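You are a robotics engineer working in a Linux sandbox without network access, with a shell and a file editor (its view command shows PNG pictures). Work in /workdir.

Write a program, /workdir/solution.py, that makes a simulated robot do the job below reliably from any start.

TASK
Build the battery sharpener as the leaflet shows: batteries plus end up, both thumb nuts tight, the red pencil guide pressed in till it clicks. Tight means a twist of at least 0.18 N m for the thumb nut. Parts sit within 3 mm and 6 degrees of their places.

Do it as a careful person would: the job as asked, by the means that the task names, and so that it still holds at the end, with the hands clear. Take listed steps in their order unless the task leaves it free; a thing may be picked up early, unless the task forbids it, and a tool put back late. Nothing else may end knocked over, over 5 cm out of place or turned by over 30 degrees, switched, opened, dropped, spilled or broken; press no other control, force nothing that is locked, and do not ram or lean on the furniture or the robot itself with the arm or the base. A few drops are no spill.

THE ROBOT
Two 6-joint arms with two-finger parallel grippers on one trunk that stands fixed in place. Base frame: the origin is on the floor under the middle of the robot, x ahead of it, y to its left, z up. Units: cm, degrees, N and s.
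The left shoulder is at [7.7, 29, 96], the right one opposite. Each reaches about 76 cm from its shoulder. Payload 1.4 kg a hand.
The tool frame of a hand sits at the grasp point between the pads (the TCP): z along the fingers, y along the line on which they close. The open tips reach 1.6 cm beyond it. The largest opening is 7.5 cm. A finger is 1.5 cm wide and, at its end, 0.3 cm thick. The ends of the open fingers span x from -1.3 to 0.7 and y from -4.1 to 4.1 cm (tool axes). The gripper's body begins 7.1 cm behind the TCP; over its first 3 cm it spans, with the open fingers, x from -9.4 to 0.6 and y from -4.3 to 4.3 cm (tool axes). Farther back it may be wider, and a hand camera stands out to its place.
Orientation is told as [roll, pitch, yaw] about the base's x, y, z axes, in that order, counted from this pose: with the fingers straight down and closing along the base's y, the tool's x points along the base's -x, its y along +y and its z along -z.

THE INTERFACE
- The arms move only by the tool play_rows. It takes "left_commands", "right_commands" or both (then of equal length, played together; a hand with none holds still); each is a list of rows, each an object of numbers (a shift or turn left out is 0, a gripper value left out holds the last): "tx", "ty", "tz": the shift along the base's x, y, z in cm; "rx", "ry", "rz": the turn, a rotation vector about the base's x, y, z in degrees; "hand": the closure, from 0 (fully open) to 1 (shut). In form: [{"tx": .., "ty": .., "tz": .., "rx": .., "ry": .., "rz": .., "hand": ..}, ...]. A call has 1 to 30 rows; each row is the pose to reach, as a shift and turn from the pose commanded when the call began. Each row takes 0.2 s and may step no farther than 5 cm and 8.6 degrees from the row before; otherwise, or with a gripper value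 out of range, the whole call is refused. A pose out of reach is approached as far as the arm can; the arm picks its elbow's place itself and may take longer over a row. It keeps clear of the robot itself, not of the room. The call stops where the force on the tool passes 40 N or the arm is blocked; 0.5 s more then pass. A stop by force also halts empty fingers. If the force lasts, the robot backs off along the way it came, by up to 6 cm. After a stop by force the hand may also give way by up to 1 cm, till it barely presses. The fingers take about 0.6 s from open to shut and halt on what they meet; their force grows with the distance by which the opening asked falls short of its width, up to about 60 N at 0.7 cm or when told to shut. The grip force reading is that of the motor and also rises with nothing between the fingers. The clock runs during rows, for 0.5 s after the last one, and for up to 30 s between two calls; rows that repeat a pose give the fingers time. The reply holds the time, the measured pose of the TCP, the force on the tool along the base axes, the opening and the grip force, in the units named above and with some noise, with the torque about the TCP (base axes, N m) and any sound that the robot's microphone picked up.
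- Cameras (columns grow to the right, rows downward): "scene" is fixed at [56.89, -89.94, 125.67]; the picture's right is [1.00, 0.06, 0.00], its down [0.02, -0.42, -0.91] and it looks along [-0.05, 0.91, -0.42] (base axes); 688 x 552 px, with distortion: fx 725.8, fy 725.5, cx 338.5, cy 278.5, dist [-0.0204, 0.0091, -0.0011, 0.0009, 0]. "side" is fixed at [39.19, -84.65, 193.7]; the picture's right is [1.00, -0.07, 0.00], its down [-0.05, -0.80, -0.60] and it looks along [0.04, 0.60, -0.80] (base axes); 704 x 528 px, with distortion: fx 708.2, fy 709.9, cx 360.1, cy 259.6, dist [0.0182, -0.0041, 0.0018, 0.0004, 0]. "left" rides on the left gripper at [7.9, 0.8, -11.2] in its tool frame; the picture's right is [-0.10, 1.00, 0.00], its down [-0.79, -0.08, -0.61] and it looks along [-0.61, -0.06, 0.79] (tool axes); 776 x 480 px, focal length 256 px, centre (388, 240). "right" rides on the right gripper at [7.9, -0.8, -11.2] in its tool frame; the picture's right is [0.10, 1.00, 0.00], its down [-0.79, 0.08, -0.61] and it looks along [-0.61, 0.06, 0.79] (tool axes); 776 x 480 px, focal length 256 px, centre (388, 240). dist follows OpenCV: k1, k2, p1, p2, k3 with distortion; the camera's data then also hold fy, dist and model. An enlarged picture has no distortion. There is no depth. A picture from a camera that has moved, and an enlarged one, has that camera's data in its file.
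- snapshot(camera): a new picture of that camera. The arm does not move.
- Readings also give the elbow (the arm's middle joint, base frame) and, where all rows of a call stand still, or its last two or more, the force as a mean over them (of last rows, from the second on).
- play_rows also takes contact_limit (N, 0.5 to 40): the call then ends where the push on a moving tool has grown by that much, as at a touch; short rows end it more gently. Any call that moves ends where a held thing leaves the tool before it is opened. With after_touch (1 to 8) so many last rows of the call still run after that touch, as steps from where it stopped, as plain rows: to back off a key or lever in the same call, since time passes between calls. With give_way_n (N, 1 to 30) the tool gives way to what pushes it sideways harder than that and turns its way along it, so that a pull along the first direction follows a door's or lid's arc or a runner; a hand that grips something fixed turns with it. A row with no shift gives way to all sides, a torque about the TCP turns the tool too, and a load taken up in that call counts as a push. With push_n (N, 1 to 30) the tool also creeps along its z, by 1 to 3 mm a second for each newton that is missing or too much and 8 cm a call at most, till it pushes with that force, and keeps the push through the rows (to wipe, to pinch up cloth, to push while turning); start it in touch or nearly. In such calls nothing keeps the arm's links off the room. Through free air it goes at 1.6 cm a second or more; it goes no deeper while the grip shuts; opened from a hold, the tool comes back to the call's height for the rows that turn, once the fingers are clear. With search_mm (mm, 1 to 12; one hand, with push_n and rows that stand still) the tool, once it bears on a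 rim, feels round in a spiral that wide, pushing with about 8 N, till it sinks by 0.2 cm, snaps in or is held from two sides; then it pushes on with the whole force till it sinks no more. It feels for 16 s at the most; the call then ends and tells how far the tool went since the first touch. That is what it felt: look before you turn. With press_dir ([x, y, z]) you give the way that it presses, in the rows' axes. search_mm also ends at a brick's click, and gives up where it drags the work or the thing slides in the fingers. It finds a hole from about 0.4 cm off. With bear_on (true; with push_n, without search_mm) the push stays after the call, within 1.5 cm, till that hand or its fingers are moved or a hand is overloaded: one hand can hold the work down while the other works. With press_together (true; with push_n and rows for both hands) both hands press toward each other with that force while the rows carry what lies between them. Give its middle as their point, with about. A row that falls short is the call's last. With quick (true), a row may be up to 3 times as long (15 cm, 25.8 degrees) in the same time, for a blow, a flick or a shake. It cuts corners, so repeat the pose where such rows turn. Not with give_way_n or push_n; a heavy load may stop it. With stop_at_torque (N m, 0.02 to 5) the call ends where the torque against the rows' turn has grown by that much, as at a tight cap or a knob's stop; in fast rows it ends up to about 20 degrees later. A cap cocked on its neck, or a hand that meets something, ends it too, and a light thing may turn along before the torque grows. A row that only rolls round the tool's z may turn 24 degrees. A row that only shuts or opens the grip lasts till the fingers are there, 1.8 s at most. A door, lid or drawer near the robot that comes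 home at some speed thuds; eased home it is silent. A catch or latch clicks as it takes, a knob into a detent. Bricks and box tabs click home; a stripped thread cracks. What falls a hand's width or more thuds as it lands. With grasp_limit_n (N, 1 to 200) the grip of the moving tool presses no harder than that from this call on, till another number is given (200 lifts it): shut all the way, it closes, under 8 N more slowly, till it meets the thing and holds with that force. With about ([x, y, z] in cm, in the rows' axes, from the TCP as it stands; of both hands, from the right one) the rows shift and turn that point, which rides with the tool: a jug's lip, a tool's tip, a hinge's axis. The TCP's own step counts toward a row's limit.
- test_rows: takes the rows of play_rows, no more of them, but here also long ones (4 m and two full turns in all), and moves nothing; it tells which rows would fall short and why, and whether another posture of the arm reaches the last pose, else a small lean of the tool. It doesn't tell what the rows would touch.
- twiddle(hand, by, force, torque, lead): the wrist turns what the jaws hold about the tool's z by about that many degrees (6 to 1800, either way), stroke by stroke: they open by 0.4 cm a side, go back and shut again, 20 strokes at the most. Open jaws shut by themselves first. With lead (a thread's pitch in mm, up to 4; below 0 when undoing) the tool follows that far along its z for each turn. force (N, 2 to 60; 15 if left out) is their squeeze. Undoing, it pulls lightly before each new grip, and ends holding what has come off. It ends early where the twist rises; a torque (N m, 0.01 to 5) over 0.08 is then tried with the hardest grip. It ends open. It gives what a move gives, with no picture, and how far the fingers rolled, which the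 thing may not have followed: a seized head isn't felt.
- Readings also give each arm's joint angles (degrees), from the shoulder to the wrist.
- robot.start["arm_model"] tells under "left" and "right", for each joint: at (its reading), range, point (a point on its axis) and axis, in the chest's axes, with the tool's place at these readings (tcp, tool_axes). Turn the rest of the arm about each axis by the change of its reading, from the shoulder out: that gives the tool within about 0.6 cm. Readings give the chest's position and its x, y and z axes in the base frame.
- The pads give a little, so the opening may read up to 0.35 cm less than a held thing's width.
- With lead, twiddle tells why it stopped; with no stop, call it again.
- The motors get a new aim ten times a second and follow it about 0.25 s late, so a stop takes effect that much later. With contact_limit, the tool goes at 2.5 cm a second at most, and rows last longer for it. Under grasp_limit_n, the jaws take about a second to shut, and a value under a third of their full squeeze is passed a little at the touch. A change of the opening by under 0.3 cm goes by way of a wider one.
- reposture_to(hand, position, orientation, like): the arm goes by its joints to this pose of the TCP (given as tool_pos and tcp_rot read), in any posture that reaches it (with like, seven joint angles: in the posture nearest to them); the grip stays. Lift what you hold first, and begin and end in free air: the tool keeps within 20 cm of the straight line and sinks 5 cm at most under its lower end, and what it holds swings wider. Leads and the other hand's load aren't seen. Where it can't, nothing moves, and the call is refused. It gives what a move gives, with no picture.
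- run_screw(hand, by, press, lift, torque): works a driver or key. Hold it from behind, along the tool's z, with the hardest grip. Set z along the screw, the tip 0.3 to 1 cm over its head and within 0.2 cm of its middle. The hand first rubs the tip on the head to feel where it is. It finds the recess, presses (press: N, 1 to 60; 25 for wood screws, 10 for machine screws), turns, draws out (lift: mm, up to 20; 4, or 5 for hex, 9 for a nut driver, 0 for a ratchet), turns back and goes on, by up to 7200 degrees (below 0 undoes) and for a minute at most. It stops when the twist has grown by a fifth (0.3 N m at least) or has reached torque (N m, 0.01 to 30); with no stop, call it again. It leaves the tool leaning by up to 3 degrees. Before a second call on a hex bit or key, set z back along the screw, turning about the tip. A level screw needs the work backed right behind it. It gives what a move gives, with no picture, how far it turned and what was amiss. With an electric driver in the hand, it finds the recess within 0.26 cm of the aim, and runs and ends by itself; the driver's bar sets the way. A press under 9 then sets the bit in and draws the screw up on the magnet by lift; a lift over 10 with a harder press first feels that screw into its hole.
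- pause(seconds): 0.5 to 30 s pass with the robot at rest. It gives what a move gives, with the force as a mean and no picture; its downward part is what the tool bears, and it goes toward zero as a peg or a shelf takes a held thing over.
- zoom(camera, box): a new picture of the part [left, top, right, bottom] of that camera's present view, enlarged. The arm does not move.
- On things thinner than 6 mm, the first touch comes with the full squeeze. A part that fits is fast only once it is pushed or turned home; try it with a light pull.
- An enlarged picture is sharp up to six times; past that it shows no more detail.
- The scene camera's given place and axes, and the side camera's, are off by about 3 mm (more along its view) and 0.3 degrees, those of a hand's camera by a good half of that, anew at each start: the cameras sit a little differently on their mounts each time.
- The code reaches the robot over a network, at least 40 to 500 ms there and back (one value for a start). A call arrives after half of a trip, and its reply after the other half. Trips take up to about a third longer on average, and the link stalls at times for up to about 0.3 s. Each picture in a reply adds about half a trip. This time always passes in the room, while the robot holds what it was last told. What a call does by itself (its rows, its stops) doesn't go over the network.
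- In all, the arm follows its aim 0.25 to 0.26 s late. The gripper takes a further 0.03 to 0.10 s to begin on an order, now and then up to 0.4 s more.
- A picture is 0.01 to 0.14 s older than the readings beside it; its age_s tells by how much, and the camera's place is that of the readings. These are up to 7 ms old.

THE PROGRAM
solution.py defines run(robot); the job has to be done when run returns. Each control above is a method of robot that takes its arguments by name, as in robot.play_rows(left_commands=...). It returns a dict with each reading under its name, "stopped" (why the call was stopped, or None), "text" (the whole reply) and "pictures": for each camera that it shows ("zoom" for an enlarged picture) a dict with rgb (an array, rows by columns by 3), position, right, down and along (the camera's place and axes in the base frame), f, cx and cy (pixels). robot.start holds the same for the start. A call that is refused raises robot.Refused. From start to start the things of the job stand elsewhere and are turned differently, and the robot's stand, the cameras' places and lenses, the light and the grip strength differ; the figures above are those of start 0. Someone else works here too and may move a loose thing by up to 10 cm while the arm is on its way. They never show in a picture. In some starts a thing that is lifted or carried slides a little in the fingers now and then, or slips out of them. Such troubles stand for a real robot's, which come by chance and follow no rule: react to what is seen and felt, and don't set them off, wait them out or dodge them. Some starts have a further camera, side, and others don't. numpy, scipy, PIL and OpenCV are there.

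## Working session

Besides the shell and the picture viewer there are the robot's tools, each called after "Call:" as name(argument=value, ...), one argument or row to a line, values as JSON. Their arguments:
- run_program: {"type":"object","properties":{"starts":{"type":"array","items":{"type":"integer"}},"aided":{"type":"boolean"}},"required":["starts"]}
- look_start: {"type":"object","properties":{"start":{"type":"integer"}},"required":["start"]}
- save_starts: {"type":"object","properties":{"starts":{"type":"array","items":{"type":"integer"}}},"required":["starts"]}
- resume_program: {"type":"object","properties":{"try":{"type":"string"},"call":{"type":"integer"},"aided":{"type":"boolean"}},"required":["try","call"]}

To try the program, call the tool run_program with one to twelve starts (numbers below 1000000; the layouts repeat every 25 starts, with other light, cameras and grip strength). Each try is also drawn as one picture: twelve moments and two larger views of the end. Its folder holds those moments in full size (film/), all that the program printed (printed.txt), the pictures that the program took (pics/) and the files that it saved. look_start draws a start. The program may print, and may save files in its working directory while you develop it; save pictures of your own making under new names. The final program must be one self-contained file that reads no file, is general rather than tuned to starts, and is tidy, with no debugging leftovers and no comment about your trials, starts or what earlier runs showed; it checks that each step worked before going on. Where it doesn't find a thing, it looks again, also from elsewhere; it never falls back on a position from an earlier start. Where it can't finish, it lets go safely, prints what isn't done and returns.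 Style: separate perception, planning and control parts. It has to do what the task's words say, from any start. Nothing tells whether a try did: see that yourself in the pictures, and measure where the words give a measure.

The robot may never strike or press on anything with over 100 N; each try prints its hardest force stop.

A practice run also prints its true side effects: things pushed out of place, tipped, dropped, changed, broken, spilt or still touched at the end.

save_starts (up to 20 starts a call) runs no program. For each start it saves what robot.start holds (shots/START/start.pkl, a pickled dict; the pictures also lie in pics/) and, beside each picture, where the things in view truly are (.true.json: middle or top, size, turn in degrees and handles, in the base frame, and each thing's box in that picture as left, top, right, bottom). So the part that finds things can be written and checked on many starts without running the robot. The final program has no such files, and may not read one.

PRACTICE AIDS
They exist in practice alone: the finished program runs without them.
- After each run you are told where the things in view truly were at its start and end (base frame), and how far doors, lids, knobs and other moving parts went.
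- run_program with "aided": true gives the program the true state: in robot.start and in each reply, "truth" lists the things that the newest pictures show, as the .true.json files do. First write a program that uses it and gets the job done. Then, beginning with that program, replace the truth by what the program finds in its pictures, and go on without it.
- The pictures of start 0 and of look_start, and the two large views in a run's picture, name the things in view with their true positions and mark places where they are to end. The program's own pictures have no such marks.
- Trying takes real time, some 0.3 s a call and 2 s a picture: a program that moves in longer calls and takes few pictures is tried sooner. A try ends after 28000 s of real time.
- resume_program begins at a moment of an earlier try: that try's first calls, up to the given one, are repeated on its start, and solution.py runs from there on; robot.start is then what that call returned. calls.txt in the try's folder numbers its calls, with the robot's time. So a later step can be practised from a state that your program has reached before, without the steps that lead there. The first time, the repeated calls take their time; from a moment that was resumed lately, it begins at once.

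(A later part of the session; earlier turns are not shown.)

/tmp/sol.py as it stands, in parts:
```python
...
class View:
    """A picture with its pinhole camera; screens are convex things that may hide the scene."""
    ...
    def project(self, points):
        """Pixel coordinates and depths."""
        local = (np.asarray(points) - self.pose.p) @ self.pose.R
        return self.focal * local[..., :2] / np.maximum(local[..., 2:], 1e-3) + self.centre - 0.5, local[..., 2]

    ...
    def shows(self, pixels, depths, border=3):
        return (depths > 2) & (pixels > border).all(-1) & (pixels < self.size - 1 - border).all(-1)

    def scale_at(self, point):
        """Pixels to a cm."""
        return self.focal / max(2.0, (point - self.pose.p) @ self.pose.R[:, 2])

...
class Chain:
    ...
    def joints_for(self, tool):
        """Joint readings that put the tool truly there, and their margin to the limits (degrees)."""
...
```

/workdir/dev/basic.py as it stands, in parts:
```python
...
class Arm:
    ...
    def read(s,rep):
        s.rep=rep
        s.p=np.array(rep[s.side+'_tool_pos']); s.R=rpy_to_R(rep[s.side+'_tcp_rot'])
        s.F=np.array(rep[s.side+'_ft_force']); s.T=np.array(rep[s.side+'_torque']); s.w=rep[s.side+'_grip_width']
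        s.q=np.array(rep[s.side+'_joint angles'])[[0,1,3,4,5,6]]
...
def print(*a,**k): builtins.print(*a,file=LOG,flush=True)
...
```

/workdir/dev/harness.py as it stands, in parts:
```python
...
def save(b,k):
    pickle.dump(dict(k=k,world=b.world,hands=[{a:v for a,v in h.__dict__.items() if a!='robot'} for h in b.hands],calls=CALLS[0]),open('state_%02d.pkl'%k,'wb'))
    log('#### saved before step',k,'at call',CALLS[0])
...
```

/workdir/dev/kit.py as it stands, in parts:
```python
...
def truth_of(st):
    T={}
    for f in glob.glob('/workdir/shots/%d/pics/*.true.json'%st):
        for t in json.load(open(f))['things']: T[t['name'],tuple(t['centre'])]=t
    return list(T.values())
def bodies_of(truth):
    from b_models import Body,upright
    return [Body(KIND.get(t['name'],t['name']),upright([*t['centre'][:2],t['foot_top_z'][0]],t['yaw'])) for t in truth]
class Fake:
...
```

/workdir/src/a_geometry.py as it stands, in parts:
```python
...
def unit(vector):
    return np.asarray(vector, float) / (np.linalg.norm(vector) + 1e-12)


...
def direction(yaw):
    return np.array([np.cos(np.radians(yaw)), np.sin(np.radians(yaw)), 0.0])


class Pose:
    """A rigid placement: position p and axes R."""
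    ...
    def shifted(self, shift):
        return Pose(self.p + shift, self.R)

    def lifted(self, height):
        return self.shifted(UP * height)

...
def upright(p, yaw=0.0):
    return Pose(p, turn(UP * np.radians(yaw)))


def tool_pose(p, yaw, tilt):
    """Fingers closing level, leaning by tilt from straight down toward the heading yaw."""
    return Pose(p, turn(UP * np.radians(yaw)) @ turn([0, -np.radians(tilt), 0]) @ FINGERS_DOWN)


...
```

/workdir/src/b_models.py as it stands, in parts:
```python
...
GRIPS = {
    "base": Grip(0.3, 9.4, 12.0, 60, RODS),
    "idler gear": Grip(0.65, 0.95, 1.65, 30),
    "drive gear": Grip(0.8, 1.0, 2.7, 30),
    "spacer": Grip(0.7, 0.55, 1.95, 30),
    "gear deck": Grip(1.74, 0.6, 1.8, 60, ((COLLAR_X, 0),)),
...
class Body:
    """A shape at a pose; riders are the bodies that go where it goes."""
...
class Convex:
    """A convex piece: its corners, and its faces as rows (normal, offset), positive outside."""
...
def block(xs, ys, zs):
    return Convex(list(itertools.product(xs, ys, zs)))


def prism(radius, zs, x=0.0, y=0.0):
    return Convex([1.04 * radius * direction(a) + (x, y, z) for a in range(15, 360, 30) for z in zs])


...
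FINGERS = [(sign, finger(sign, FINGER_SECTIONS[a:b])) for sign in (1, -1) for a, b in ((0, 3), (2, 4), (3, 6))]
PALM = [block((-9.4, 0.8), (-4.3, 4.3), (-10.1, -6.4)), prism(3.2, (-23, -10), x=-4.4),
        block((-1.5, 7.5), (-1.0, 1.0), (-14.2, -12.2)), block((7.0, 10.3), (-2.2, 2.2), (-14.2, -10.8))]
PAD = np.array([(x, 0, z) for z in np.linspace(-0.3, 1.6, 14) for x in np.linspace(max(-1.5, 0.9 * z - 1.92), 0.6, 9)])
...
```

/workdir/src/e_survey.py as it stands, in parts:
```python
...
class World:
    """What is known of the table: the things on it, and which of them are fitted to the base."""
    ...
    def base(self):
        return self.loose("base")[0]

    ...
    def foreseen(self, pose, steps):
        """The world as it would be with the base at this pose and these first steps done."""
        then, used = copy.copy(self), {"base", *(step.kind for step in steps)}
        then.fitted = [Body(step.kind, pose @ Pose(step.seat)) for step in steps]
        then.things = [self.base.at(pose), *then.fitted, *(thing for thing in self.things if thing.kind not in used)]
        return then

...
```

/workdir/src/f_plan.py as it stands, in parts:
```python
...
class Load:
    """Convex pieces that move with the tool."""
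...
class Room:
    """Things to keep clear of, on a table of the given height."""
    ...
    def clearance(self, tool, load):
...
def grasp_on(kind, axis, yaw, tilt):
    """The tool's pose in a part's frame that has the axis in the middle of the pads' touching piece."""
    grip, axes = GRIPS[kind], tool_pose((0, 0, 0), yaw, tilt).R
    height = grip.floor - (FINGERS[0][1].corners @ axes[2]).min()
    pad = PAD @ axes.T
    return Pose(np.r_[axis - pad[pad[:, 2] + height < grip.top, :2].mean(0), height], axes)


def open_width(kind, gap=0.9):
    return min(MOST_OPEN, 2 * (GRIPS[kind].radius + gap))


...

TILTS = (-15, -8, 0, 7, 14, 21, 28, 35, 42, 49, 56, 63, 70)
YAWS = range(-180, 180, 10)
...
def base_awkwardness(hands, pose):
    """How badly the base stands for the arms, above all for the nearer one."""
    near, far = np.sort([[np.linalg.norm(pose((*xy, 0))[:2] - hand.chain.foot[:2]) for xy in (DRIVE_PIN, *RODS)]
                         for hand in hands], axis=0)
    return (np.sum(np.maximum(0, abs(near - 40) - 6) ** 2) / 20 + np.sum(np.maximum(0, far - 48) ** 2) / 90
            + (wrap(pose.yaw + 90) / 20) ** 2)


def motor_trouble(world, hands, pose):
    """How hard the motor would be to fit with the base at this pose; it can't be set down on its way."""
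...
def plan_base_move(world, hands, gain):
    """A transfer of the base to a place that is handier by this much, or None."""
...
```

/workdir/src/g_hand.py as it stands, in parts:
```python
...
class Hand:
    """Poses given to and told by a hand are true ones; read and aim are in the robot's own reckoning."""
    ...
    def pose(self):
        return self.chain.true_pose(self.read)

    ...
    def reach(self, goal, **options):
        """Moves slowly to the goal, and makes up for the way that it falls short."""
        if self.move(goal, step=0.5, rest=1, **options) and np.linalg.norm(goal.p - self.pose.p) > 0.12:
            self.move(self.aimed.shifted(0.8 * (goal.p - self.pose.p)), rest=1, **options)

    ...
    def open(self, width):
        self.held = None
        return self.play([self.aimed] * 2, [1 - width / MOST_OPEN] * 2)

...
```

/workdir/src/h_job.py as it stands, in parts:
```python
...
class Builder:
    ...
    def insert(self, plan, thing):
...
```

```bash
cd /workdir; cat > /tmp/t_base.py <<'EOF'
from kit import *
from h_job import *
import sys
for st in map(int,sys.argv[1:]):
    r=Fake(st); w=World(); hands=[Hand(r,s,w) for s in ('left','right')]
    w.things=bodies_of(truth_of(st))
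    w.table=min(b.pose.p[2] for b in w.things)
    for b in w.things:
        if b.kind=='motor block': b.riders=[m for m in w.things if m.kind=='motor']
    w.things=[b for b in w.things if b.kind in SHAPES]
    for b in w.things:
        if b.kind=='leaflet':
            print('leaflet',b.pose.p,b.pose.yaw)
    w.things=[b for b in w.things if b.kind!='leaflet']
    t=time.time()
    m=plan_base_move(w,hands,3)
    print(st,'base',w.base.pose.p,round(w.base.pose.yaw),'awk %.1f'%base_awkwardness(hands,w.base.pose),'trouble %.1f'%motor_trouble(w,hands,w.base.pose),'->',m and (m.goal.p,round(m.goal.yaw),m.hand.side,round(m.cost,1),round(base_awkwardness(hands,m.goal),1),round(motor_trouble(w,hands,m.goal),1)),'%.1fs'%(time.time()-t))
EOF
PYTHONPATH=dev python3 /tmp/t_base.py 0 1 2 6 9 10 11 12; cat dev/steps.sh dev/brief.sh dev/part.sh
```

```text
#!/bin/bash
# one line per plan / trouble
grep "==\|DAB\|STUCK\|SETBACK\|Error\|AFTER\|##### end" $1/log.txt | sed -e 's/^\[ *[0-9]* //' -e 's/\] / /' | awk '/DAB/{printf "d%s",$3;next} /STUCK/{printf " S%s@%s",$3,$4;next} /AFTER/{sub(/^c[0-9]+ AFTER [a-z ]+/,"");printf " A:%s",$0;next} {printf "\n%s",$0} END{print ""}' | sed -e 's/  */ /g' | cut -c1-${2:-220}
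#!/bin/bash
# brief.sh run [from_call]
grep -v "^\[.*\]    \. " $1/log.txt | grep -v "held \|standing\|####" | sed -e 's/base shift \[[^]]*\]//' | awk -v f=${2:-0} '{c=$0; sub(/^\[ *[0-9]+ c/,"",c); if (c+0>=f || $0 !~ /^\[/) print}' | cut -c1-${3:-150}
#!/bin/bash
# part.sh run from to [grep -v pattern]
awk -v f=$2 -v t=$3 '{c=$0; sub(/^\[ *[0-9]+ c/,"",c); if (c+0>=f && c+0<t) print}' $1/log.txt | grep -v "${4:-frame q\|held }" | sed -e 's/^\[ *[0-9]* //' -e "s/{'contact_limit': 20}//" -e 's/  */ /g' -e 's/\[ /[/g' -e 's/ \]/]/g' | cut -c1-${5:-170}Traceback (most recent call last):
  File "/tmp/t_base.py", line 2, in <module>
    from h_job import *
  File "/workdir/src/h_job.py", line 1, in <module>
    from g_hand import *
  File "/workdir/src/g_hand.py", line 1, in <module>
    from f_plan import *
  File "/workdir/src/f_plan.py", line 1, in <module>
    from e_survey import *
  File "/workdir/src/e_survey.py", line 1, in <module>
    from e_chain import *
  File "/workdir/src/e_chain.py", line 1, in <module>
    from d_detect import *
  File "/workdir/src/d_detect.py", line 1, in <module>
    from c_vision import *
  File "/workdir/src/c_vision.py", line 1, in <module>
    from b_models import *
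  File "/workdir/src/b_models.py", line 1, in <module>
    from a_geometry import *
  File "/workdir/src/a_geometry.py", line 7, in <module>
    import cv2
ModuleNotFoundError: No module named 'cv2'
```

```bash
cd /workdir; cat > dev/t_far.py <<'EOF'
from kit import *
from h_job import *
for st in range(13):
    r=Fake(st); w=World(); hands=[Hand(r,s,w) for s in ('left','right')]
    B=[b for b in bodies_of(truth_of(st)) if b.kind in GRIPS]
    d=sorted([(round(float(min(np.linalg.norm((b.pose((*GRIPS[b.kind].axes[0],0))-h.chain.foot)[:2]) for h in hands)),1),b.kind) for b in B],reverse=True)
    print(st,hands[0].chain.foot,d[:4],'min',d[-1])
h=hands[0];print(h.chain.links,h.chain.tip,np.degrees(h.chain.limits).round())
h.chain.errors*=0
for z in (2.0,2.5,4,6,6.7):
    row=[]
    for t in (35,42,49,52,56,60,63,66,70,74):
        lo,hi=50,90
        for _ in range(20):
            m=(lo+hi)/2
            if h.chain.joints_for(tool_pose((*(h.chain.foot[:2]+(m,0)),74+z),0,t))[1]>2.5: lo=m
            else: hi=m
        cam=tool_pose((0,0,z),0,t)(PALM[3].corners)[:,2].min()
        row.append('%d:%.1f(%.1f)'%(t,lo,cam))
    print(z,*row)
EOF
python3 dev/t_far.py; cat runs/02[23]_start*/log.txt | grep "\] held" | sed -e 's/^\[[^]]*\] held //' | awk '{k=$1; for(i=2;$i!="q";i++) k=k"_"$i; q=$(i+1); n[k]++; if(!(k in m)||q<m[k]) m[k]=q; if(q<0.45) l[k]++} END{for(k in n) print k,n[k],"min",m[k],"under .45:",l[k]+0}'
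```

```text
0 [ 6.   30.   96.01] [(71.4, 'hood'), (65.2, 'thumb nut'), (64.7, 'battery'), (58.9, 'thumb nut')] min (17.8, 'idler gear')
1 [ 6.01 30.01 95.98] [(75.1, 'motor'), (68.6, 'gear deck'), (66.0, 'spacer'), (61.1, 'spacer')] min (15.6, 'thumb nut')
2 [ 6.   30.02 95.99] [(61.3, 'hood'), (57.0, 'spacer'), (55.3, 'base'), (55.2, 'gear deck')] min (32.5, 'drive gear')
3 [ 6.01 30.01 96.01] [(58.3, 'gear deck'), (53.1, 'base'), (51.5, 'battery'), (50.3, 'hood')] min (26.6, 'cutter head')
4 [ 5.99 30.   96.03] [(67.1, 'hood'), (65.0, 'thumb nut'), (60.1, 'thumb nut'), (58.5, 'ring gear')] min (17.7, 'spacer')
5 [ 6.01 29.99 95.98] [(65.1, 'base'), (64.0, 'gear deck'), (62.2, 'spacer'), (61.6, 'hood')] min (34.6, 'ring gear')
6 [ 6.01 29.99 96.01] [(62.8, 'hood'), (62.6, 'base'), (59.6, 'gear deck'), (57.1, 'battery')] min (39.2, 'shavings cup')
7 [ 6.02 29.99 96.  ] [(64.2, 'base'), (58.9, 'gear deck'), (58.2, 'hood'), (50.0, 'battery')] min (34.7, 'ring gear')
8 [ 6.01 30.   96.  ] [(70.1, 'hood'), (64.2, 'base'), (60.9, 'gear deck'), (54.3, 'spacer')] min (34.7, 'shavings cup')
9 [ 6.02 30.   96.01] [(62.0, 'spacer'), (61.9, 'base'), (59.5, 'hood'), (58.9, 'gear deck')] min (38.5, 'drive gear')
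10 [ 6.01 29.99 96.  ] [(70.3, 'gear deck'), (58.9, 'spacer'), (51.7, 'battery'), (51.3, 'hood')] min (25.5, 'cutter head')
11 [ 6.02 30.01 95.99] [(65.0, 'battery'), (64.8, 'hood'), (60.5, 'gear deck'), (60.2, 'base')] min (36.1, 'ring gear')
12 [ 6.01 29.99 96.  ] [(70.7, 'hood'), (60.8, 'gear deck'), (59.4, 'base'), (57.7, 'motor')] min (36.6, 'shavings cup')
[ 1.99 26.4  25.23  7.41] [ 4.4  -0.   16.63] [[-173.  148.]
 [ -88.  118.]
 [   0.  161.]
 [ -74.  102.]
 [ -88.   88.]
 [-118.  118.]]
2.0 35:63.7(4.9) 42:66.4(3.1) 49:68.8(1.3) 52:69.8(0.5) 56:71.0(-0.5) 60:72.0(-1.5) 63:72.7(-2.3) 66:73.4(-3.0) 70:74.1(-4.0) 74:74.6(-4.9)
2.5 35:63.7(5.4) 42:66.4(3.6) 49:68.8(1.8) 52:69.8(1.0) 56:71.0(0.0) 60:72.1(-1.0) 63:72.8(-1.8) 66:73.4(-2.5) 70:74.2(-3.5) 74:74.7(-4.4)
4 35:63.6(6.9) 42:66.3(5.1) 49:68.8(3.3) 52:69.8(2.5) 56:71.0(1.5) 60:72.1(0.5) 63:72.9(-0.3) 66:73.6(-1.0) 70:74.3(-2.0) 74:75.0(-2.9)
6 35:63.4(8.9) 42:66.2(7.1) 49:68.7(5.3) 52:69.7(4.5) 56:71.0(3.5) 60:72.2(2.5) 63:73.0(1.7) 66:73.7(1.0) 70:74.5(0.0) 74:75.2(-0.9)
6.7 35:63.3(9.6) 42:66.1(7.8) 49:68.7(6.0) 52:69.7(5.2) 56:71.0(4.2) 60:72.2(3.2) 63:73.0(2.4) 66:73.7(1.7) 70:74.6(0.7) 74:75.3(-0.2)
battery 101 min 0.53 under .45: 0
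shavings_cup 62 min 0.59 under .45: 0
idler_gear 62 min 0.56 under .45: 0
spacer 148 min 0.36 under .45: 19
base 28 min 0.73 under .45: 0
cutter_head 39 min 0.64 under .45: 0
motor 58 min 0.67 under .45: 0
thumb_nut 77 min 0.71 under .45: 0
ring_gear 47 min 0.74 under .45: 0
drive_gear 49 min 0.61 under .45: 0
pencil_guide 37 min 0.59 under .45: 0
hood 159 min 0.74 under .45: 0
gear_deck 121 min 0.75 under .45: 0
```

```bash
cd /workdir; cat src/c_vision.py
```

```text
from b_models import *
# ======================================================================================
# Perception, part 1: laying the edges of a model on those of a picture
# ======================================================================================


def camera_pose(picture):
    return Pose(picture["position"], proper(np.transpose([picture["right"], picture["down"], picture["along"]])))


class View:
    """A picture with its pinhole camera; screens are convex things that may hide the scene."""

    def __init__(self, rgb, focal, centre, pose, screens=()):
        self.rgb, self.focal, self.centre, self.pose, self.screens = rgb, focal, np.array(centre), pose, screens
        self.size = np.array(rgb.shape[1::-1])

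    @classmethod
    def of(cls, picture, pose=None, screens=()):
        rgb, focal, centre = np.ascontiguousarray(picture["rgb"]), picture["f"], (picture["cx"], picture["cy"])
        if picture.get("dist") is not None:
            lens = np.array([[focal, 0, centre[0]], [0, picture["fy"], centre[1]], [0, 0, 1]])
            plain = np.array([[focal, 0, centre[0]], [0, focal, centre[1]], [0, 0, 1]])
            rgb = cv2.undistort(rgb, lens, np.array(picture["dist"], float), None, plain)
        return cls(rgb, focal, centre, pose or camera_pose(picture), screens)

    def place(self, pose):
        """Puts the camera right; the screens go with it."""
        move = pose @ self.pose.inverse()
        self.pose, self.screens = pose, [screen.at(move) for screen in self.screens]

    def project(self, points):
        """Pixel coordinates and depths."""
        local = (np.asarray(points) - self.pose.p) @ self.pose.R
        return self.focal * local[..., :2] / np.maximum(local[..., 2:], 1e-3) + self.centre - 0.5, local[..., 2]

    def rays(self, pixels):
        return np.c_[(pixels + 0.5 - self.centre) / self.focal, np.ones(len(pixels))] @ self.pose.R.T

    def shows(self, pixels, depths, border=3):
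        return (depths > 2) & (pixels > border).all(-1) & (pixels < self.size - 1 - border).all(-1)

    def scale_at(self, point):
        """Pixels to a cm."""
        return self.focal / max(2.0, (point - self.pose.p) @ self.pose.R[:, 2])

    @functools.lru_cache(4)
    def slopes(self, blur):
        """Colour gradients along x and along y, relative to the local brightness."""
        soft = cv2.GaussianBlur(self.rgb.astype(np.float32), (0, 0), blur)
        grey = cv2.transform(soft, np.full((1, 3), 1 / 3))
        level = (cv2.GaussianBlur(grey, (0, 0), 3 * blur) + 20) / float(1.25 * np.hypot(blur, 0.8))
        tone = cv2.transform(soft, 1.5 * np.eye(3) - 0.5 / 3)
        step = np.array([[-1, 0, 1]], np.float32)
        return [cv2.filter2D(tone, -1, kernel) / level[..., None] for kernel in (step, step.T)]


def pick_pixels(image, pixels):
    """Bilinear samples of an image at a 2-d array of pixel coordinates."""
    pixels = np.ascontiguousarray(pixels, np.float32)
    return cv2.remap(image, pixels, None, cv2.INTER_LINEAR, borderMode=cv2.BORDER_REPLICATE)


def line_points(a, b, step):
    a, b = np.array(a, float), np.array(b, float)
    count = int(np.clip(np.linalg.norm(b - a) / step, 2, 40))
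    return a + np.outer((np.arange(count) + 0.7) / (count + 0.4), b - a), np.tile(unit(b - a), (count, 1))


def ring_points(radius, angles, z):
    return np.c_[radius * np.cos(angles), radius * np.sin(angles), np.full(len(angles), z)]


def edge_points(edge, eye, step):
    """Points and tangents along a model edge, as seen from eye."""
    if isinstance(edge, Line):
        return line_points(edge.a, edge.b, step)
    if isinstance(edge, Rim):
        count = int(np.clip(2 * np.pi * edge.radius / step, 10, 72))
        angles = (np.arange(count) + 0.5) * 2 * np.pi / count
        return ring_points(edge.radius, angles, edge.z) + (edge.x, edge.y, 0), ring_points(1, angles + np.pi / 2, 0)
    if isinstance(edge, Flanks):
        toward = eye[:2] - (edge.x, edge.y)
        aside = np.arccos(min(1.0, edge.radius / np.linalg.norm(toward)))
        left, right = ring_points(edge.radius, np.arctan2(toward[1], toward[0]) + np.array([aside, -aside]), 0)
        low, high = np.array([edge.x, edge.y, edge.z0]), np.array([edge.x, edge.y, edge.z1])
        pair = line_points(left + low, left + high, step), line_points(right + high, right + low, step)
        return tuple(np.vstack(part) for part in zip(*pair))
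    pitch = 2 * np.pi / edge.count
    angles = np.arange(edge.count) * pitch
    corners = [ring_points(radius, angles + share * pitch / 2, edge.z) for radius, share in (
        (edge.root, -edge.root_share), (edge.tip, -edge.tip_share), (edge.tip, edge.tip_share), (edge.root, edge.root_share))]
    starts, ends = np.vstack(corners[:3]), np.vstack(corners[1:])
    return (starts + ends) / 2, (ends - starts) / np.linalg.norm(ends - starts, axis=1, keepdims=True)


def slab_span(origin, rays, low, high):
    rays = np.where(np.abs(rays) < 1e-9, 1e-9, rays)
    a, b = (low - origin) / rays, (high - origin) / rays
    return np.minimum(a, b), np.maximum(a, b)


def disc_span(origin, rays, radius):
    a, b = (rays * rays).sum(1) + 1e-12, rays @ origin
    square = b * b - a * (origin @ origin - radius * radius)
    root = np.sqrt(np.maximum(square, 0))
    return np.where(square > 0, (-b - root) / a, np.inf), np.where(square > 0, (-b + root) / a, -np.inf)


def first_hit(solid, origin, rays, shrink=0.0):
    """Multiple of each ray at which it enters the solid; infinite where it misses."""
    near, far = slab_span(origin[2], rays[:, 2], solid.z0 + shrink, solid.z1 - shrink)
    flat = origin[:2] - (solid.x, solid.y)
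    if isinstance(solid, Box):
        spans = [slab_span(flat[k], rays[:, k], shrink - half, half - shrink) for k, half in enumerate(solid[:2])]
    else:
        spans = [disc_span(flat, rays[:, :2], solid.radius - shrink)]
    for a, b in spans:
        near, far = np.maximum(near, a), np.minimum(far, b)
    if isinstance(solid, Tube) and solid.bore:
        a, b = disc_span(flat, rays[:, :2], solid.bore + shrink)
        near = np.where((near >= a) & (near <= b), b, near)
    return np.where((near < far) & (near > 0), near, np.inf)


def hidden_from(eye, points, bodies, screens=(), shrink=0.06):
    """Which points are hidden by the bodies or the screens."""
    rays = points - eye
    lengths = (rays * rays).sum(1)
    hidden = np.zeros(len(points), bool)
    for body in bodies:
        middle, radius = ball_round(body.kind)
        toward = body.pose(middle) - eye
        nearest = np.clip(rays @ toward / lengths, 0, 1)
        close = np.flatnonzero(nearest * (nearest * lengths - 2 * rays @ toward) + toward @ toward < radius ** 2)
        if len(close):
            origin, local = (eye - body.pose.p) @ body.pose.R, rays[close] @ body.pose.R
            for solid in body.shape.solids:
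                hidden[close] |= first_hit(solid, origin, local, shrink) < 1
    for planes in (screen.faces for screen in screens):
        along, room = rays @ planes[:, :3].T, -(planes[:, :3] @ eye + planes[:, 3])
        steps = room / np.where(np.abs(along) < 1e-9, 1e-9, along)
        near, far = np.where(along < 0, steps, 0).max(1), np.where(along >= 0, steps, 1).min(1)
        hidden |= near < np.minimum(far, 1)
    return hidden


Outline = namedtuple("Outline", "points pixels normals pulls labels scales")


def outline(view, bodies, others, pivot, spacing=5.0):
    """Visible edge points of the bodies; pulls are the pixels that a twist moves each across its edge."""
    points, tangents, labels = [], [], []
    for body in bodies:
        eye, step = body.pose.inverse()(view.pose.p), spacing / view.scale_at(body.pose.p)
        for edge in body.shape.edges:
            local, along = edge_points(edge, eye, step)
            labels.append(np.full(len(local), len(labels)))
            points.append(body.pose(local))
            tangents.append(along @ body.pose.R.T)
    points, tangents, labels = np.vstack(points), np.vstack(tangents), np.concatenate(labels)
    pixels, depths = view.project(points)
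    keep = np.flatnonzero(view.shows(pixels, depths))
    keep = keep[~hidden_from(view.pose.p, points[keep], [*bodies, *others], view.screens)]
    points, pixels, depths = points[keep], pixels[keep], depths[keep]
    along = view.project(points + 0.01 * tangents[keep])[0] - pixels
    normals = np.c_[-along[:, 1], along[:, 0]] / (np.linalg.norm(along, axis=1, keepdims=True) + 1e-12)
    pull = np.c_[normals * view.focal, -(normals * (pixels - view.centre)).sum(1)] / depths[:, None] @ view.pose.R.T
    return Outline(points, pixels, normals, np.c_[pull, np.cross(points - pivot, pull)], labels[keep], view.focal / depths)


def edge_strength(view, pixels, normals, blur):
    """Colour step across and along the edges at a 2-d array of pixels, one row for each normal."""
    x, y = (pick_pixels(slopes, pixels) for slopes in view.slopes(blur))
    nx, ny = normals.astype(np.float32).T[:, :, None, None]
    return np.linalg.norm(x * nx + y * ny, axis=2), np.linalg.norm(x * ny - y * nx, axis=2)


def edge_peaks(view, line, reach):
    """Offsets and weights of the picture's edges along each normal of an outline."""
    steps = np.arange(-reach - 1, reach + 2)
    across, along = edge_strength(view, line.pixels[:, None] + line.normals[:, None] * steps[:, None], line.normals,
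                                  1.0 if reach < 11 else 2.0)
    before, peak, after = across[:, :-2], across[:, 1:-1], across[:, 2:]
    offsets = steps[1:-1] + np.clip(0.5 * (before - after) / np.minimum(before - 2 * peak + after, -1e-6), -0.5, 0.5)
    real = (peak > before) & (peak >= after) & (along[:, 1:-1] < 0.6 * peak)
    return offsets, np.where(real, peak ** 2 / (peak ** 2 + 0.12 ** 2), 0)


def information_of(spread, axes):
    """The 6 x 6 information of six expected errors along and about these axes."""
    axes = np.kron(np.eye(2), axes)
    return axes @ np.diag(np.array(spread, float) ** -2) @ axes.T


Fit = namedtuple("Fit", "move information quality count")


def fit_edges(views, bodies, others, spread, reaches=(8, 4, 3), start=None):
    """The rigid move of the bodies that lays their edges on the pictures'.

    spread holds the six expected errors along and about the first body's axes, or their 6 x 6
    information in the room's axes. Each model edge may be a little off by itself.
    """
    pivot = bodies[0].pose.p
    prior = information_of(spread, bodies[0].pose.R) if np.ndim(spread) == 1 else spread
    twist = np.zeros(6) if start is None else np.array(start, float)
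    for reach in reaches:
        moved = [body.at(body.pose.moved(twist, pivot)) for body in bodies]
        seen = [(view, outline(view, moved, others, pivot + twist[:3])) for view in views]
        seen = [(view, line) for view, line in seen if len(line.points) > 3]
        if not seen:
            return Fit(Pose(), np.zeros((6, 6)), 0.0, 0)
        offsets, strengths = map(np.vstack, zip(*[edge_peaks(view, line, reach + 1) for view, line in seen]))
        pulls = np.vstack([line.pulls for _, line in seen])
        labels = np.concatenate([line.labels + 1000 * i for i, (_, line) in enumerate(seen)])
        members = (labels[:, None] == np.unique(labels)).astype(float)
        slack = np.hypot(0.25, 0.004 * np.concatenate([line.scales for _, line in seen]))
        design = np.c_[pulls, members * slack[:, None]]
        step = np.zeros(design.shape[1])
        for width in np.geomspace(0.6 * reach, max(0.8, 0.2 * reach), 6):
            votes = (strengths * np.exp(-0.5 * ((offsets - (design @ step)[:, None]) / width) ** 2)) ** 2
            total = votes.sum(1)
            targets, found = (votes * offsets).sum(1) / (total + 1e-12), total / (total + 0.1)
            weighted = design.T * found / width ** 2
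            normal = weighted @ design + np.diag(np.r_[np.zeros(6), np.ones(len(step) - 6)])
            normal[:6, :6] += prior
            step = np.linalg.solve(normal, weighted @ targets - np.r_[prior @ twist, np.zeros(len(step) - 6)])
        twist = twist + step[:6]
    information = np.linalg.inv(np.linalg.inv(normal)[:6, :6]) - prior
    return Fit(Pose().moved(twist, pivot), information, float(found.mean()), len(found))


def best_shift(view, bodies, others, radius):
    """The twist across the line of sight, within radius cm, that best lays the bodies on edges."""
    pivot = bodies[0].pose.p
    line = outline(view, bodies, others, pivot, spacing=8.0)
    if len(line.points) < 4:
        return np.zeros(6)
    scale = view.scale_at(pivot)
    stride = max(1.0, radius * scale / 20)
    steps = np.arange(-20, 21) * stride
    shifts = np.array([s for s in itertools.product(steps, steps) if np.hypot(*s) <= radius * scale + 1])
    across, along = edge_strength(view, line.pixels[:, None] + shifts * (line.scales / scale)[:, None, None],
                                  line.normals, 1.0 if stride < 1.8 else 2.0)
    strength = np.maximum(across - along, 0)
    scores = (strength / (strength + 0.2)).mean(0) * (1 - 0.15 * (shifts ** 2).sum(1) / (radius * scale + 1) ** 2)
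    return np.r_[view.pose.R[:, :2] @ shifts[scores.argmax()] / scale, 0, 0, 0]


Sighting = namedtuple("Sighting", "pose quality count information")


def sight(views, bodies, others, spread, radius=0.0):
    """Where the first of these bodies, which move as one, is seen; it is sought within radius cm."""
    first = bodies[0]
    teeth = [edge.count for edge in first.shape.edges if isinstance(edge, Teeth)]
    starts = [(np.zeros(6), (6, 4, 3))]
    if radius:
        starts.append((best_shift(views[0], bodies, others, radius), (14, 8, 4, 3)))
    fit = max((fit_edges(views, bodies, others, spread, reaches, start) for start, reaches in starts), key=lambda f: f.quality)
    pose = fit.move @ first.pose
    if teeth:
        phases = [pose @ upright((0, 0, 0), share * 360 / teeth[0]) for share in (0, 0.25, -0.25, 0.5)]
        fit, pose = max(((fit_edges(views, [first.at(phase)], others, spread, (5, 3)), phase) for phase in phases),
                        key=lambda pair: pair[0].quality)
        pose = fit.move @ pose
    return Sighting(pose, fit.quality, fit.count, fit.information)


def fit_mount(view, opening):
    """The camera's pose on the gripper, from a view of the open fingers that is posed in the tool's frame."""
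    fingers = [Body("fingertip", Pose((0, sign * opening / 2, 0), np.diag([1, sign, 1]))) for sign in (1, -1)]
    prior = information_of((0.2, 0.2, 0.4, 0.003, 0.003, 0.003), view.pose.R)
    starts = [np.r_[view.pose.R @ shift, 0, 0, 0] for shift in itertools.product((-0.2, 0.2), (-0.15, 0.15), (-0.3, 0.3))]
    fit = max((fit_edges([view], fingers, [], prior, (14, 8, 4, 3), start) for start in starts), key=lambda f: f.quality)
    return fit.move.inverse() @ view.pose, fit.quality
```

```bash
cd /workdir; cat > dev/t_mot.py <<'EOF'
from kit import *
from h_job import *
w=World();w.things=[Body('base',upright((40,0,74),0))]
step=STEP_OF['motor'];then=w.foreseen(w.base.pose,STEPS[:STEPS.index(step)])
room=Room(then.things,74);load=Load.of(open_width('motor',0.5));seat=w.base.pose@Pose(step.seat)
for up,back in ((0,0),(0.6,0.5)):
  print(up,back)
  for tilt in (14,21,28,35,42,49,56,63,70):
    row=[]
    for yaw in range(0,181,10):
        t=(seat@grasp_on('motor',(0,0),yaw,tilt)).lifted(up).shifted(-back*direction(yaw))
        row.append(min(room.clearance(t.lifted(h),load) for h in (0,2.6,5.2)))
    print(tilt,' '.join('%4.1f'%r for r in row))
EOF
python3 dev/t_mot.py; python3 - <<'EOF'
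import sys;sys.path.insert(0,'/workdir/dev')
from kit import *
for st in range(13):
    B=bodies_of(truth_of(st))
    m=[b for b in B if b.kind=='motor'][0]
    print(st,m.pose.p,round(min(np.hypot(m.pose.p[0]-6,m.pose.p[1]-s) for s in (30,-30)),1), 'xmax',max(b.pose.p[0] for b in B if b.kind!='leaflet').round(1),'yrange',min(b.pose.p[1] for b in B).round(1),max(b.pose.p[1] for b in B).round(1))
EOF
```

```text
0 0
14 -0.6 -0.6 -0.7 -0.9 -0.9 -0.6 -0.2  0.2  0.5  0.5  0.1 -0.4 -0.6 -0.5 -0.6 -0.6 -0.7 -1.0 -0.8
21 -0.4 -0.5 -0.6 -0.8 -1.1 -1.1 -0.7 -0.3  0.1  0.5  0.1 -0.4 -0.6 -0.5 -0.5 -0.9 -1.0 -1.1 -0.8
28 -0.1 -0.3 -0.5 -0.7 -1.1 -1.2 -0.9 -0.5  0.1  0.4  0.4  0.1 -0.3 -0.5 -0.6 -1.1 -1.1 -1.0 -0.7
35 -0.1 -0.1 -0.4 -0.6 -1.0 -1.2 -0.9 -0.5  0.1  0.5  0.5  0.5  0.4 -0.1 -0.6 -1.1 -1.1 -0.9 -0.6
42  0.1 -0.0 -0.1 -0.4 -0.9 -1.1 -0.9 -0.5  0.1  0.4  0.5  0.5  0.4 -0.0 -0.6 -1.1 -1.1 -0.8 -0.4
49  0.3  0.1 -0.4 -0.8 -0.8 -1.0 -0.9 -0.5  0.1  0.5  0.5  0.5  0.5 -0.0 -0.6 -1.1 -1.1 -0.6 -0.1
56  0.0 -0.3 -0.9 -1.1 -1.1 -0.9 -0.9 -0.5  0.1  0.4  0.5  0.5  0.4 -0.0 -0.6 -1.0 -0.8 -0.3 -0.1
63 -0.3 -0.4 -1.2 -1.2 -1.2 -0.7 -0.8 -0.5  0.1  0.5  0.4  0.4  0.5 -0.0 -0.6 -0.9 -0.5 -0.2  0.1
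70 -0.5 -0.4 -1.2 -1.2 -1.2 -0.7 -0.7 -0.5  0.1  0.5  0.5  0.5  0.5 -0.0 -0.6 -0.6 -0.5 -0.2  0.3
0.6 0.5
14 -0.1 -0.2 -0.4 -0.5 -0.7 -0.7 -0.4 -0.0  0.3  0.7  0.1 -0.4 -0.5 -0.4 -0.2 -0.5 -0.7 -0.6 -0.5
21 -0.1 -0.2 -0.4 -0.4 -0.6 -0.9 -0.8 -0.4  0.1  0.7  0.4  0.1 -0.2 -0.5 -0.5 -0.8 -0.8 -0.6 -0.4
28  0.0 -0.0 -0.1 -0.3 -0.5 -0.8 -0.9 -0.5  0.1  0.7  0.9  0.8  0.4 -0.0 -0.6 -0.9 -0.8 -0.5 -0.2
35  0.2  0.1 -0.0 -0.1 -0.4 -0.7 -0.9 -0.5  0.1  0.7  0.9  0.9  0.6 -0.0 -0.6 -0.9 -0.7 -0.4 -0.1
42  0.4  0.3  0.1 -0.1 -0.3 -0.6 -0.8 -0.5  0.1  0.7  0.9  0.9  0.6 -0.0 -0.6 -0.8 -0.5 -0.3 -0.1
49  0.6  0.2 -0.3 -0.5 -0.5 -0.5 -0.7 -0.5  0.1  0.7  0.9  0.9  0.6 -0.0 -0.6 -0.7 -0.5 -0.2  0.0
56  0.6 -0.1 -0.7 -0.7 -0.9 -0.6 -0.6 -0.5  0.1  0.7  0.9  0.9  0.6 -0.0 -0.6 -0.6 -0.5 -0.2  0.2
63  0.4 -0.4 -0.9 -1.2 -1.0 -0.5 -0.6 -0.5  0.1  0.7  0.9  0.9  0.6 -0.0 -0.6 -0.6 -0.5 -0.1  0.4
70  0.2 -0.4 -1.2 -1.2 -1.1 -0.5 -0.7 -0.5  0.1  0.7  0.9  0.9  0.6 -0.0 -0.6 -0.6 -0.4  0.1  0.5
0 [23.6 39.  74.6] 19.8 xmax 75.8 yrange -24.9 39.0
1 [80.9 24.1 74.6] 75.1 xmax 80.9 yrange -34.9 24.1
2 [54.7 53.5 74.6] 54.1 xmax 63.0 yrange -20.7 53.5
3 [48.3 31.7 74.6] 42.3 xmax 61.3 yrange -45.9 31.7
4 [24.1 39.9 74.6] 20.6 xmax 72.0 yrange -30.5 39.9
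5 [61.  39.7 74.6] 55.8 xmax 68.3 yrange -37.9 39.7
6 [54.2 36.3 74.6] 48.6 xmax 68.5 yrange -39.3 36.3
7 [48.  43.  74.6] 44.0 xmax 65.6 yrange -32.9 43.0
8 [51.7 31.7 74.6] 45.7 xmax 77.6 yrange -42.7 31.7
9 [51.6 43.2 74.6] 47.5 xmax 67.4 yrange -38.4 43.2
10 [39.7 22.7 74.6] 34.5 xmax 68.2 yrange -55.6 22.7
11 [44.3 42.5 74.6] 40.3 xmax 69.7 yrange -36.1 42.5
12 [63.7 29.9 74.6] 57.7 xmax 74.9 yrange -46.5 29.9
```

```bash
cd /workdir; ls shots/1/pics; python3 - <<'EOF'
from PIL import Image
import glob
ims=[Image.open(sorted(glob.glob('/workdir/shots/%d/pics/*scene.png'%s))[0]).convert('RGB') for s in (1,10)]
W=sum(i.width for i in ims);o=Image.new('RGB',(W,max(i.height for i in ims)));x=0
for i in ims:o.paste(i,(x,0));x+=i.width
o.save('/tmp/v.png')
EOF
```

```text
000_left.json
000_left.png
000_left.true.json
000_right.json
000_right.png
000_right.true.json
000_scene.json
000_scene.png
000_scene.true.json
000_side.json
000_side.png
000_side.true.json
```

View /tmp/v.png

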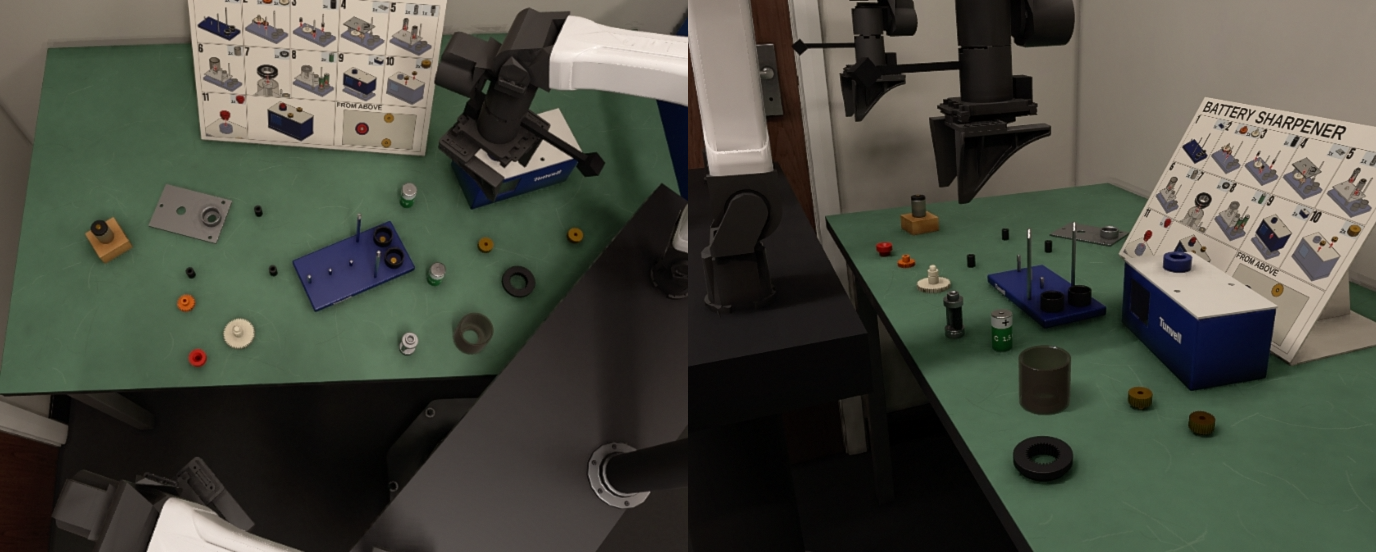

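```bash
cd /workdir; cat > dev/t_cam.py <<'EOF'
from kit import *
from h_job import *
tiles=[]
for st in range(13):
    r=Fake(st); w=World(); hands=[Hand(r,s,w) for s in ('left','right')]
    for name in ('scene','side'):
        if name not in r.start['pictures']: continue
        v=View.of(r.start['pictures'][name])
        for h in hands:
            c=h.read((8.6,0,-12.2)); px,d=v.project(c[None])
            if v.shows(px,d,25)[0]:
                side=abs(unit(c-v.pose.p)@h.read.R[:,1])
                tiles.append((v.scale_at(c)*side**3,st,name,h,v,px[0]))
tiles.sort(key=lambda t:-t[0]);out=[]
for s,st,name,h,v,px in tiles[:6]:
    sc=v.scale_at(h.read((8.6,0,-12.2)));k=40/sc
    M=np.array([[k,0,220-k*px[0]],[0,k,220-k*px[1]]])
    im=cv2.warpAffine((255*(v.rgb/255)**.55).astype(np.uint8),M,(440,440),flags=cv2.INTER_CUBIC)
    cam=h.read@h.told_mount
    P=v.project(cam(list(itertools.product((-1.2,1.2),(-1.2,1.2),(-2.4,0)))))[0]@M[:,:2].T+M[:,2]
    cv2.polylines(im,[cv2.convexHull(P.astype(np.int32))],True,(255,255,0),1)
    P=v.project(h.read(PALM[3].corners))[0]@M[:,:2].T+M[:,2]
    cv2.polylines(im,[cv2.convexHull(P.astype(np.int32))],True,(255,0,0),1)
    cv2.putText(im,'%d %s %s %.1f'%(st,name,h.side,sc),(5,15),0,.5,(0,255,0));out.append(im)
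Image.fromarray(np.vstack([np.hstack(out[:3]),np.hstack(out[3:])])).save('/tmp/v.png')
EOF
python3 dev/t_cam.py
```

```text
(no output)
```

View /tmp/v.png

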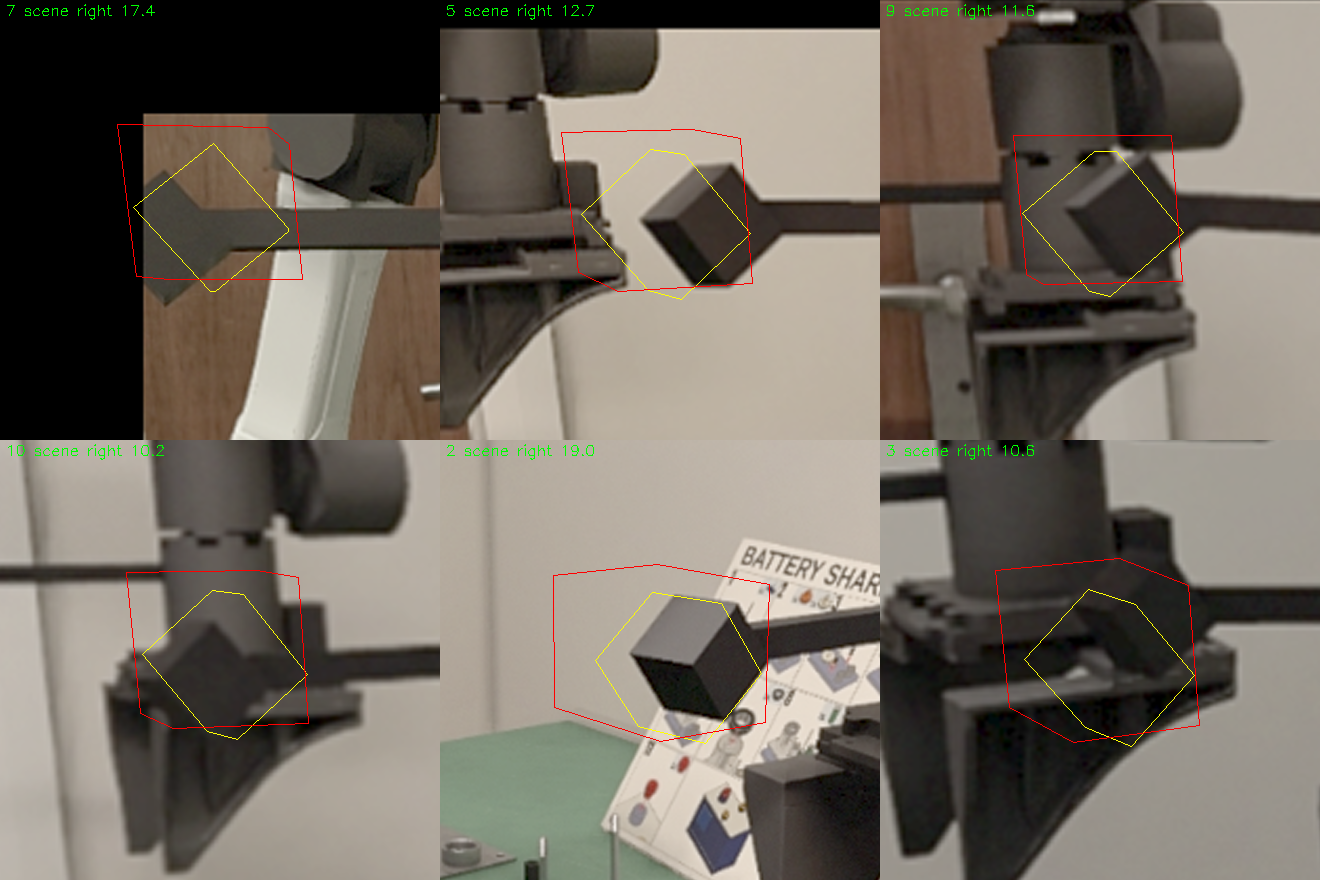

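```bash
cd /workdir; python3 - <<'EOF'
import re
def sub(f,a,b):
    s=open(f).read();assert s.count(a)==1,(f,a,s.count(a));open(f,'w').write(s.replace(a,b))
sub('src/b_models.py','''PALM = [block((-9.4, 0.8), (-4.3, 4.3), (-10.1, -6.4)), prism(3.2, (-23, -10), x=-4.4),
        block((-1.5, 7.5), (-1.0, 1.0), (-14.2, -12.2)), block((7.0, 10.3), (-2.2, 2.2), (-14.2, -10.8))]''',
'''CAMERA_CASE = Convex([(x, y, z) for x, z in ((8.8, -10.5), (7.0, -11.9), (8.6, -14.0), (10.4, -12.55)) for y in (-2.2, 2.2)])
PALM = [block((-9.4, 0.8), (-4.3, 4.3), (-10.1, -6.4)), prism(3.2, (-23, -10), x=-4.4),
        block((-1.5, 7.5), (-1.0, 1.0), (-14.2, -11.8)), CAMERA_CASE]''')
sub('src/f_plan.py','''    """The tool's pose in a part's frame that has the axis in the middle of the pads' touching piece."""
    grip, axes = GRIPS[kind], tool_pose((0, 0, 0), yaw, tilt).R
    height = grip.floor - (FINGERS[0][1].corners @ axes[2]).min()
    pad = PAD @ axes.T
''','''    """The tool's pose in a part's frame that has the axis in the middle of the pads' touching piece.

    A hand that leans far out grips higher, to keep its camera off the table, and with its fingertips, for reach.
    """
    grip, axes = GRIPS[kind], tool_pose((0, 0, 0), yaw, tilt).R
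    tips, case = ((piece.corners @ axes[2]).min() for piece in (FINGERS[0][1], CAMERA_CASE))
    height = np.clip(0.7 - case, grip.floor - tips, grip.top - 0.65 - tips)
    pad = PAD[(PAD[:, 2] > 0.2) | (tilt < 55)] @ axes.T
''')
sub('src/f_plan.py','TILTS = (-15, -8, 0, 7, 14, 21, 28, 35, 42, 49, 56, 63, 70)','TILTS = (-15, -8, 0, 7, 14, 21, 28, 35, 42, 49, 53, 56, 59, 63, 67, 70, 74)')
EOF
cat dev/layouts.py | head -70
```

```text
import sys;sys.path[:0]=['/workdir/src','/workdir/dev']
from e_chain import *
import json,glob,pickle
from PIL import Image,ImageDraw
S=4;ims=[]
for st in range(13):
    T={}
    for f in glob.glob('shots/%d/pics/*.true.json'%st):
        for t in json.load(open(f))['things']: T[t['name'],tuple(t['centre'])]=t
    im=Image.new('RGB',(130*S//1-120,90*S),'white');d=ImageDraw.Draw(im)
    X=lambda p:((50-p[1])*S*1.0,(90-p[0])*S)
    s=pickle.load(open('shots/%d/start.pkl'%st,'rb'))
    for side in('left','right'):
        f=Chain(s,side).foot
        for r in(1,46,55,61): d.ellipse([*X(f[:2]+r),*X(f[:2]-r)],outline='lightgrey')
    for t in T.values():
        P=upright(t['centre'],t['yaw']);a,b=np.array(t['size'][:2])/2
        if a>5: d.polygon([X(P([i*a,j*b,0])) for i,j in((1,1),(1,-1),(-1,-1),(-1,1))],outline='blue')
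        else: d.ellipse([*X(P.p[:2]+a),*X(P.p[:2]-a)],outline='red')
        d.text(X(P.p),t['name'].split()[-1 if 'sharp' in t['name'] else 0][:3],fill='black')
    d.text((2,2),str(st)+' '+str(f.round(1)),fill='black');d.rectangle([0,0,im.width-1,im.height-1],outline='black');ims.append(im)
W=Image.new('RGB',(ims[0].width*4,ims[0].height*4),'white')
for i,im in enumerate(ims): W.paste(im,(i%4*im.width,i//4*im.height))
W.save('/tmp/a.png')
```

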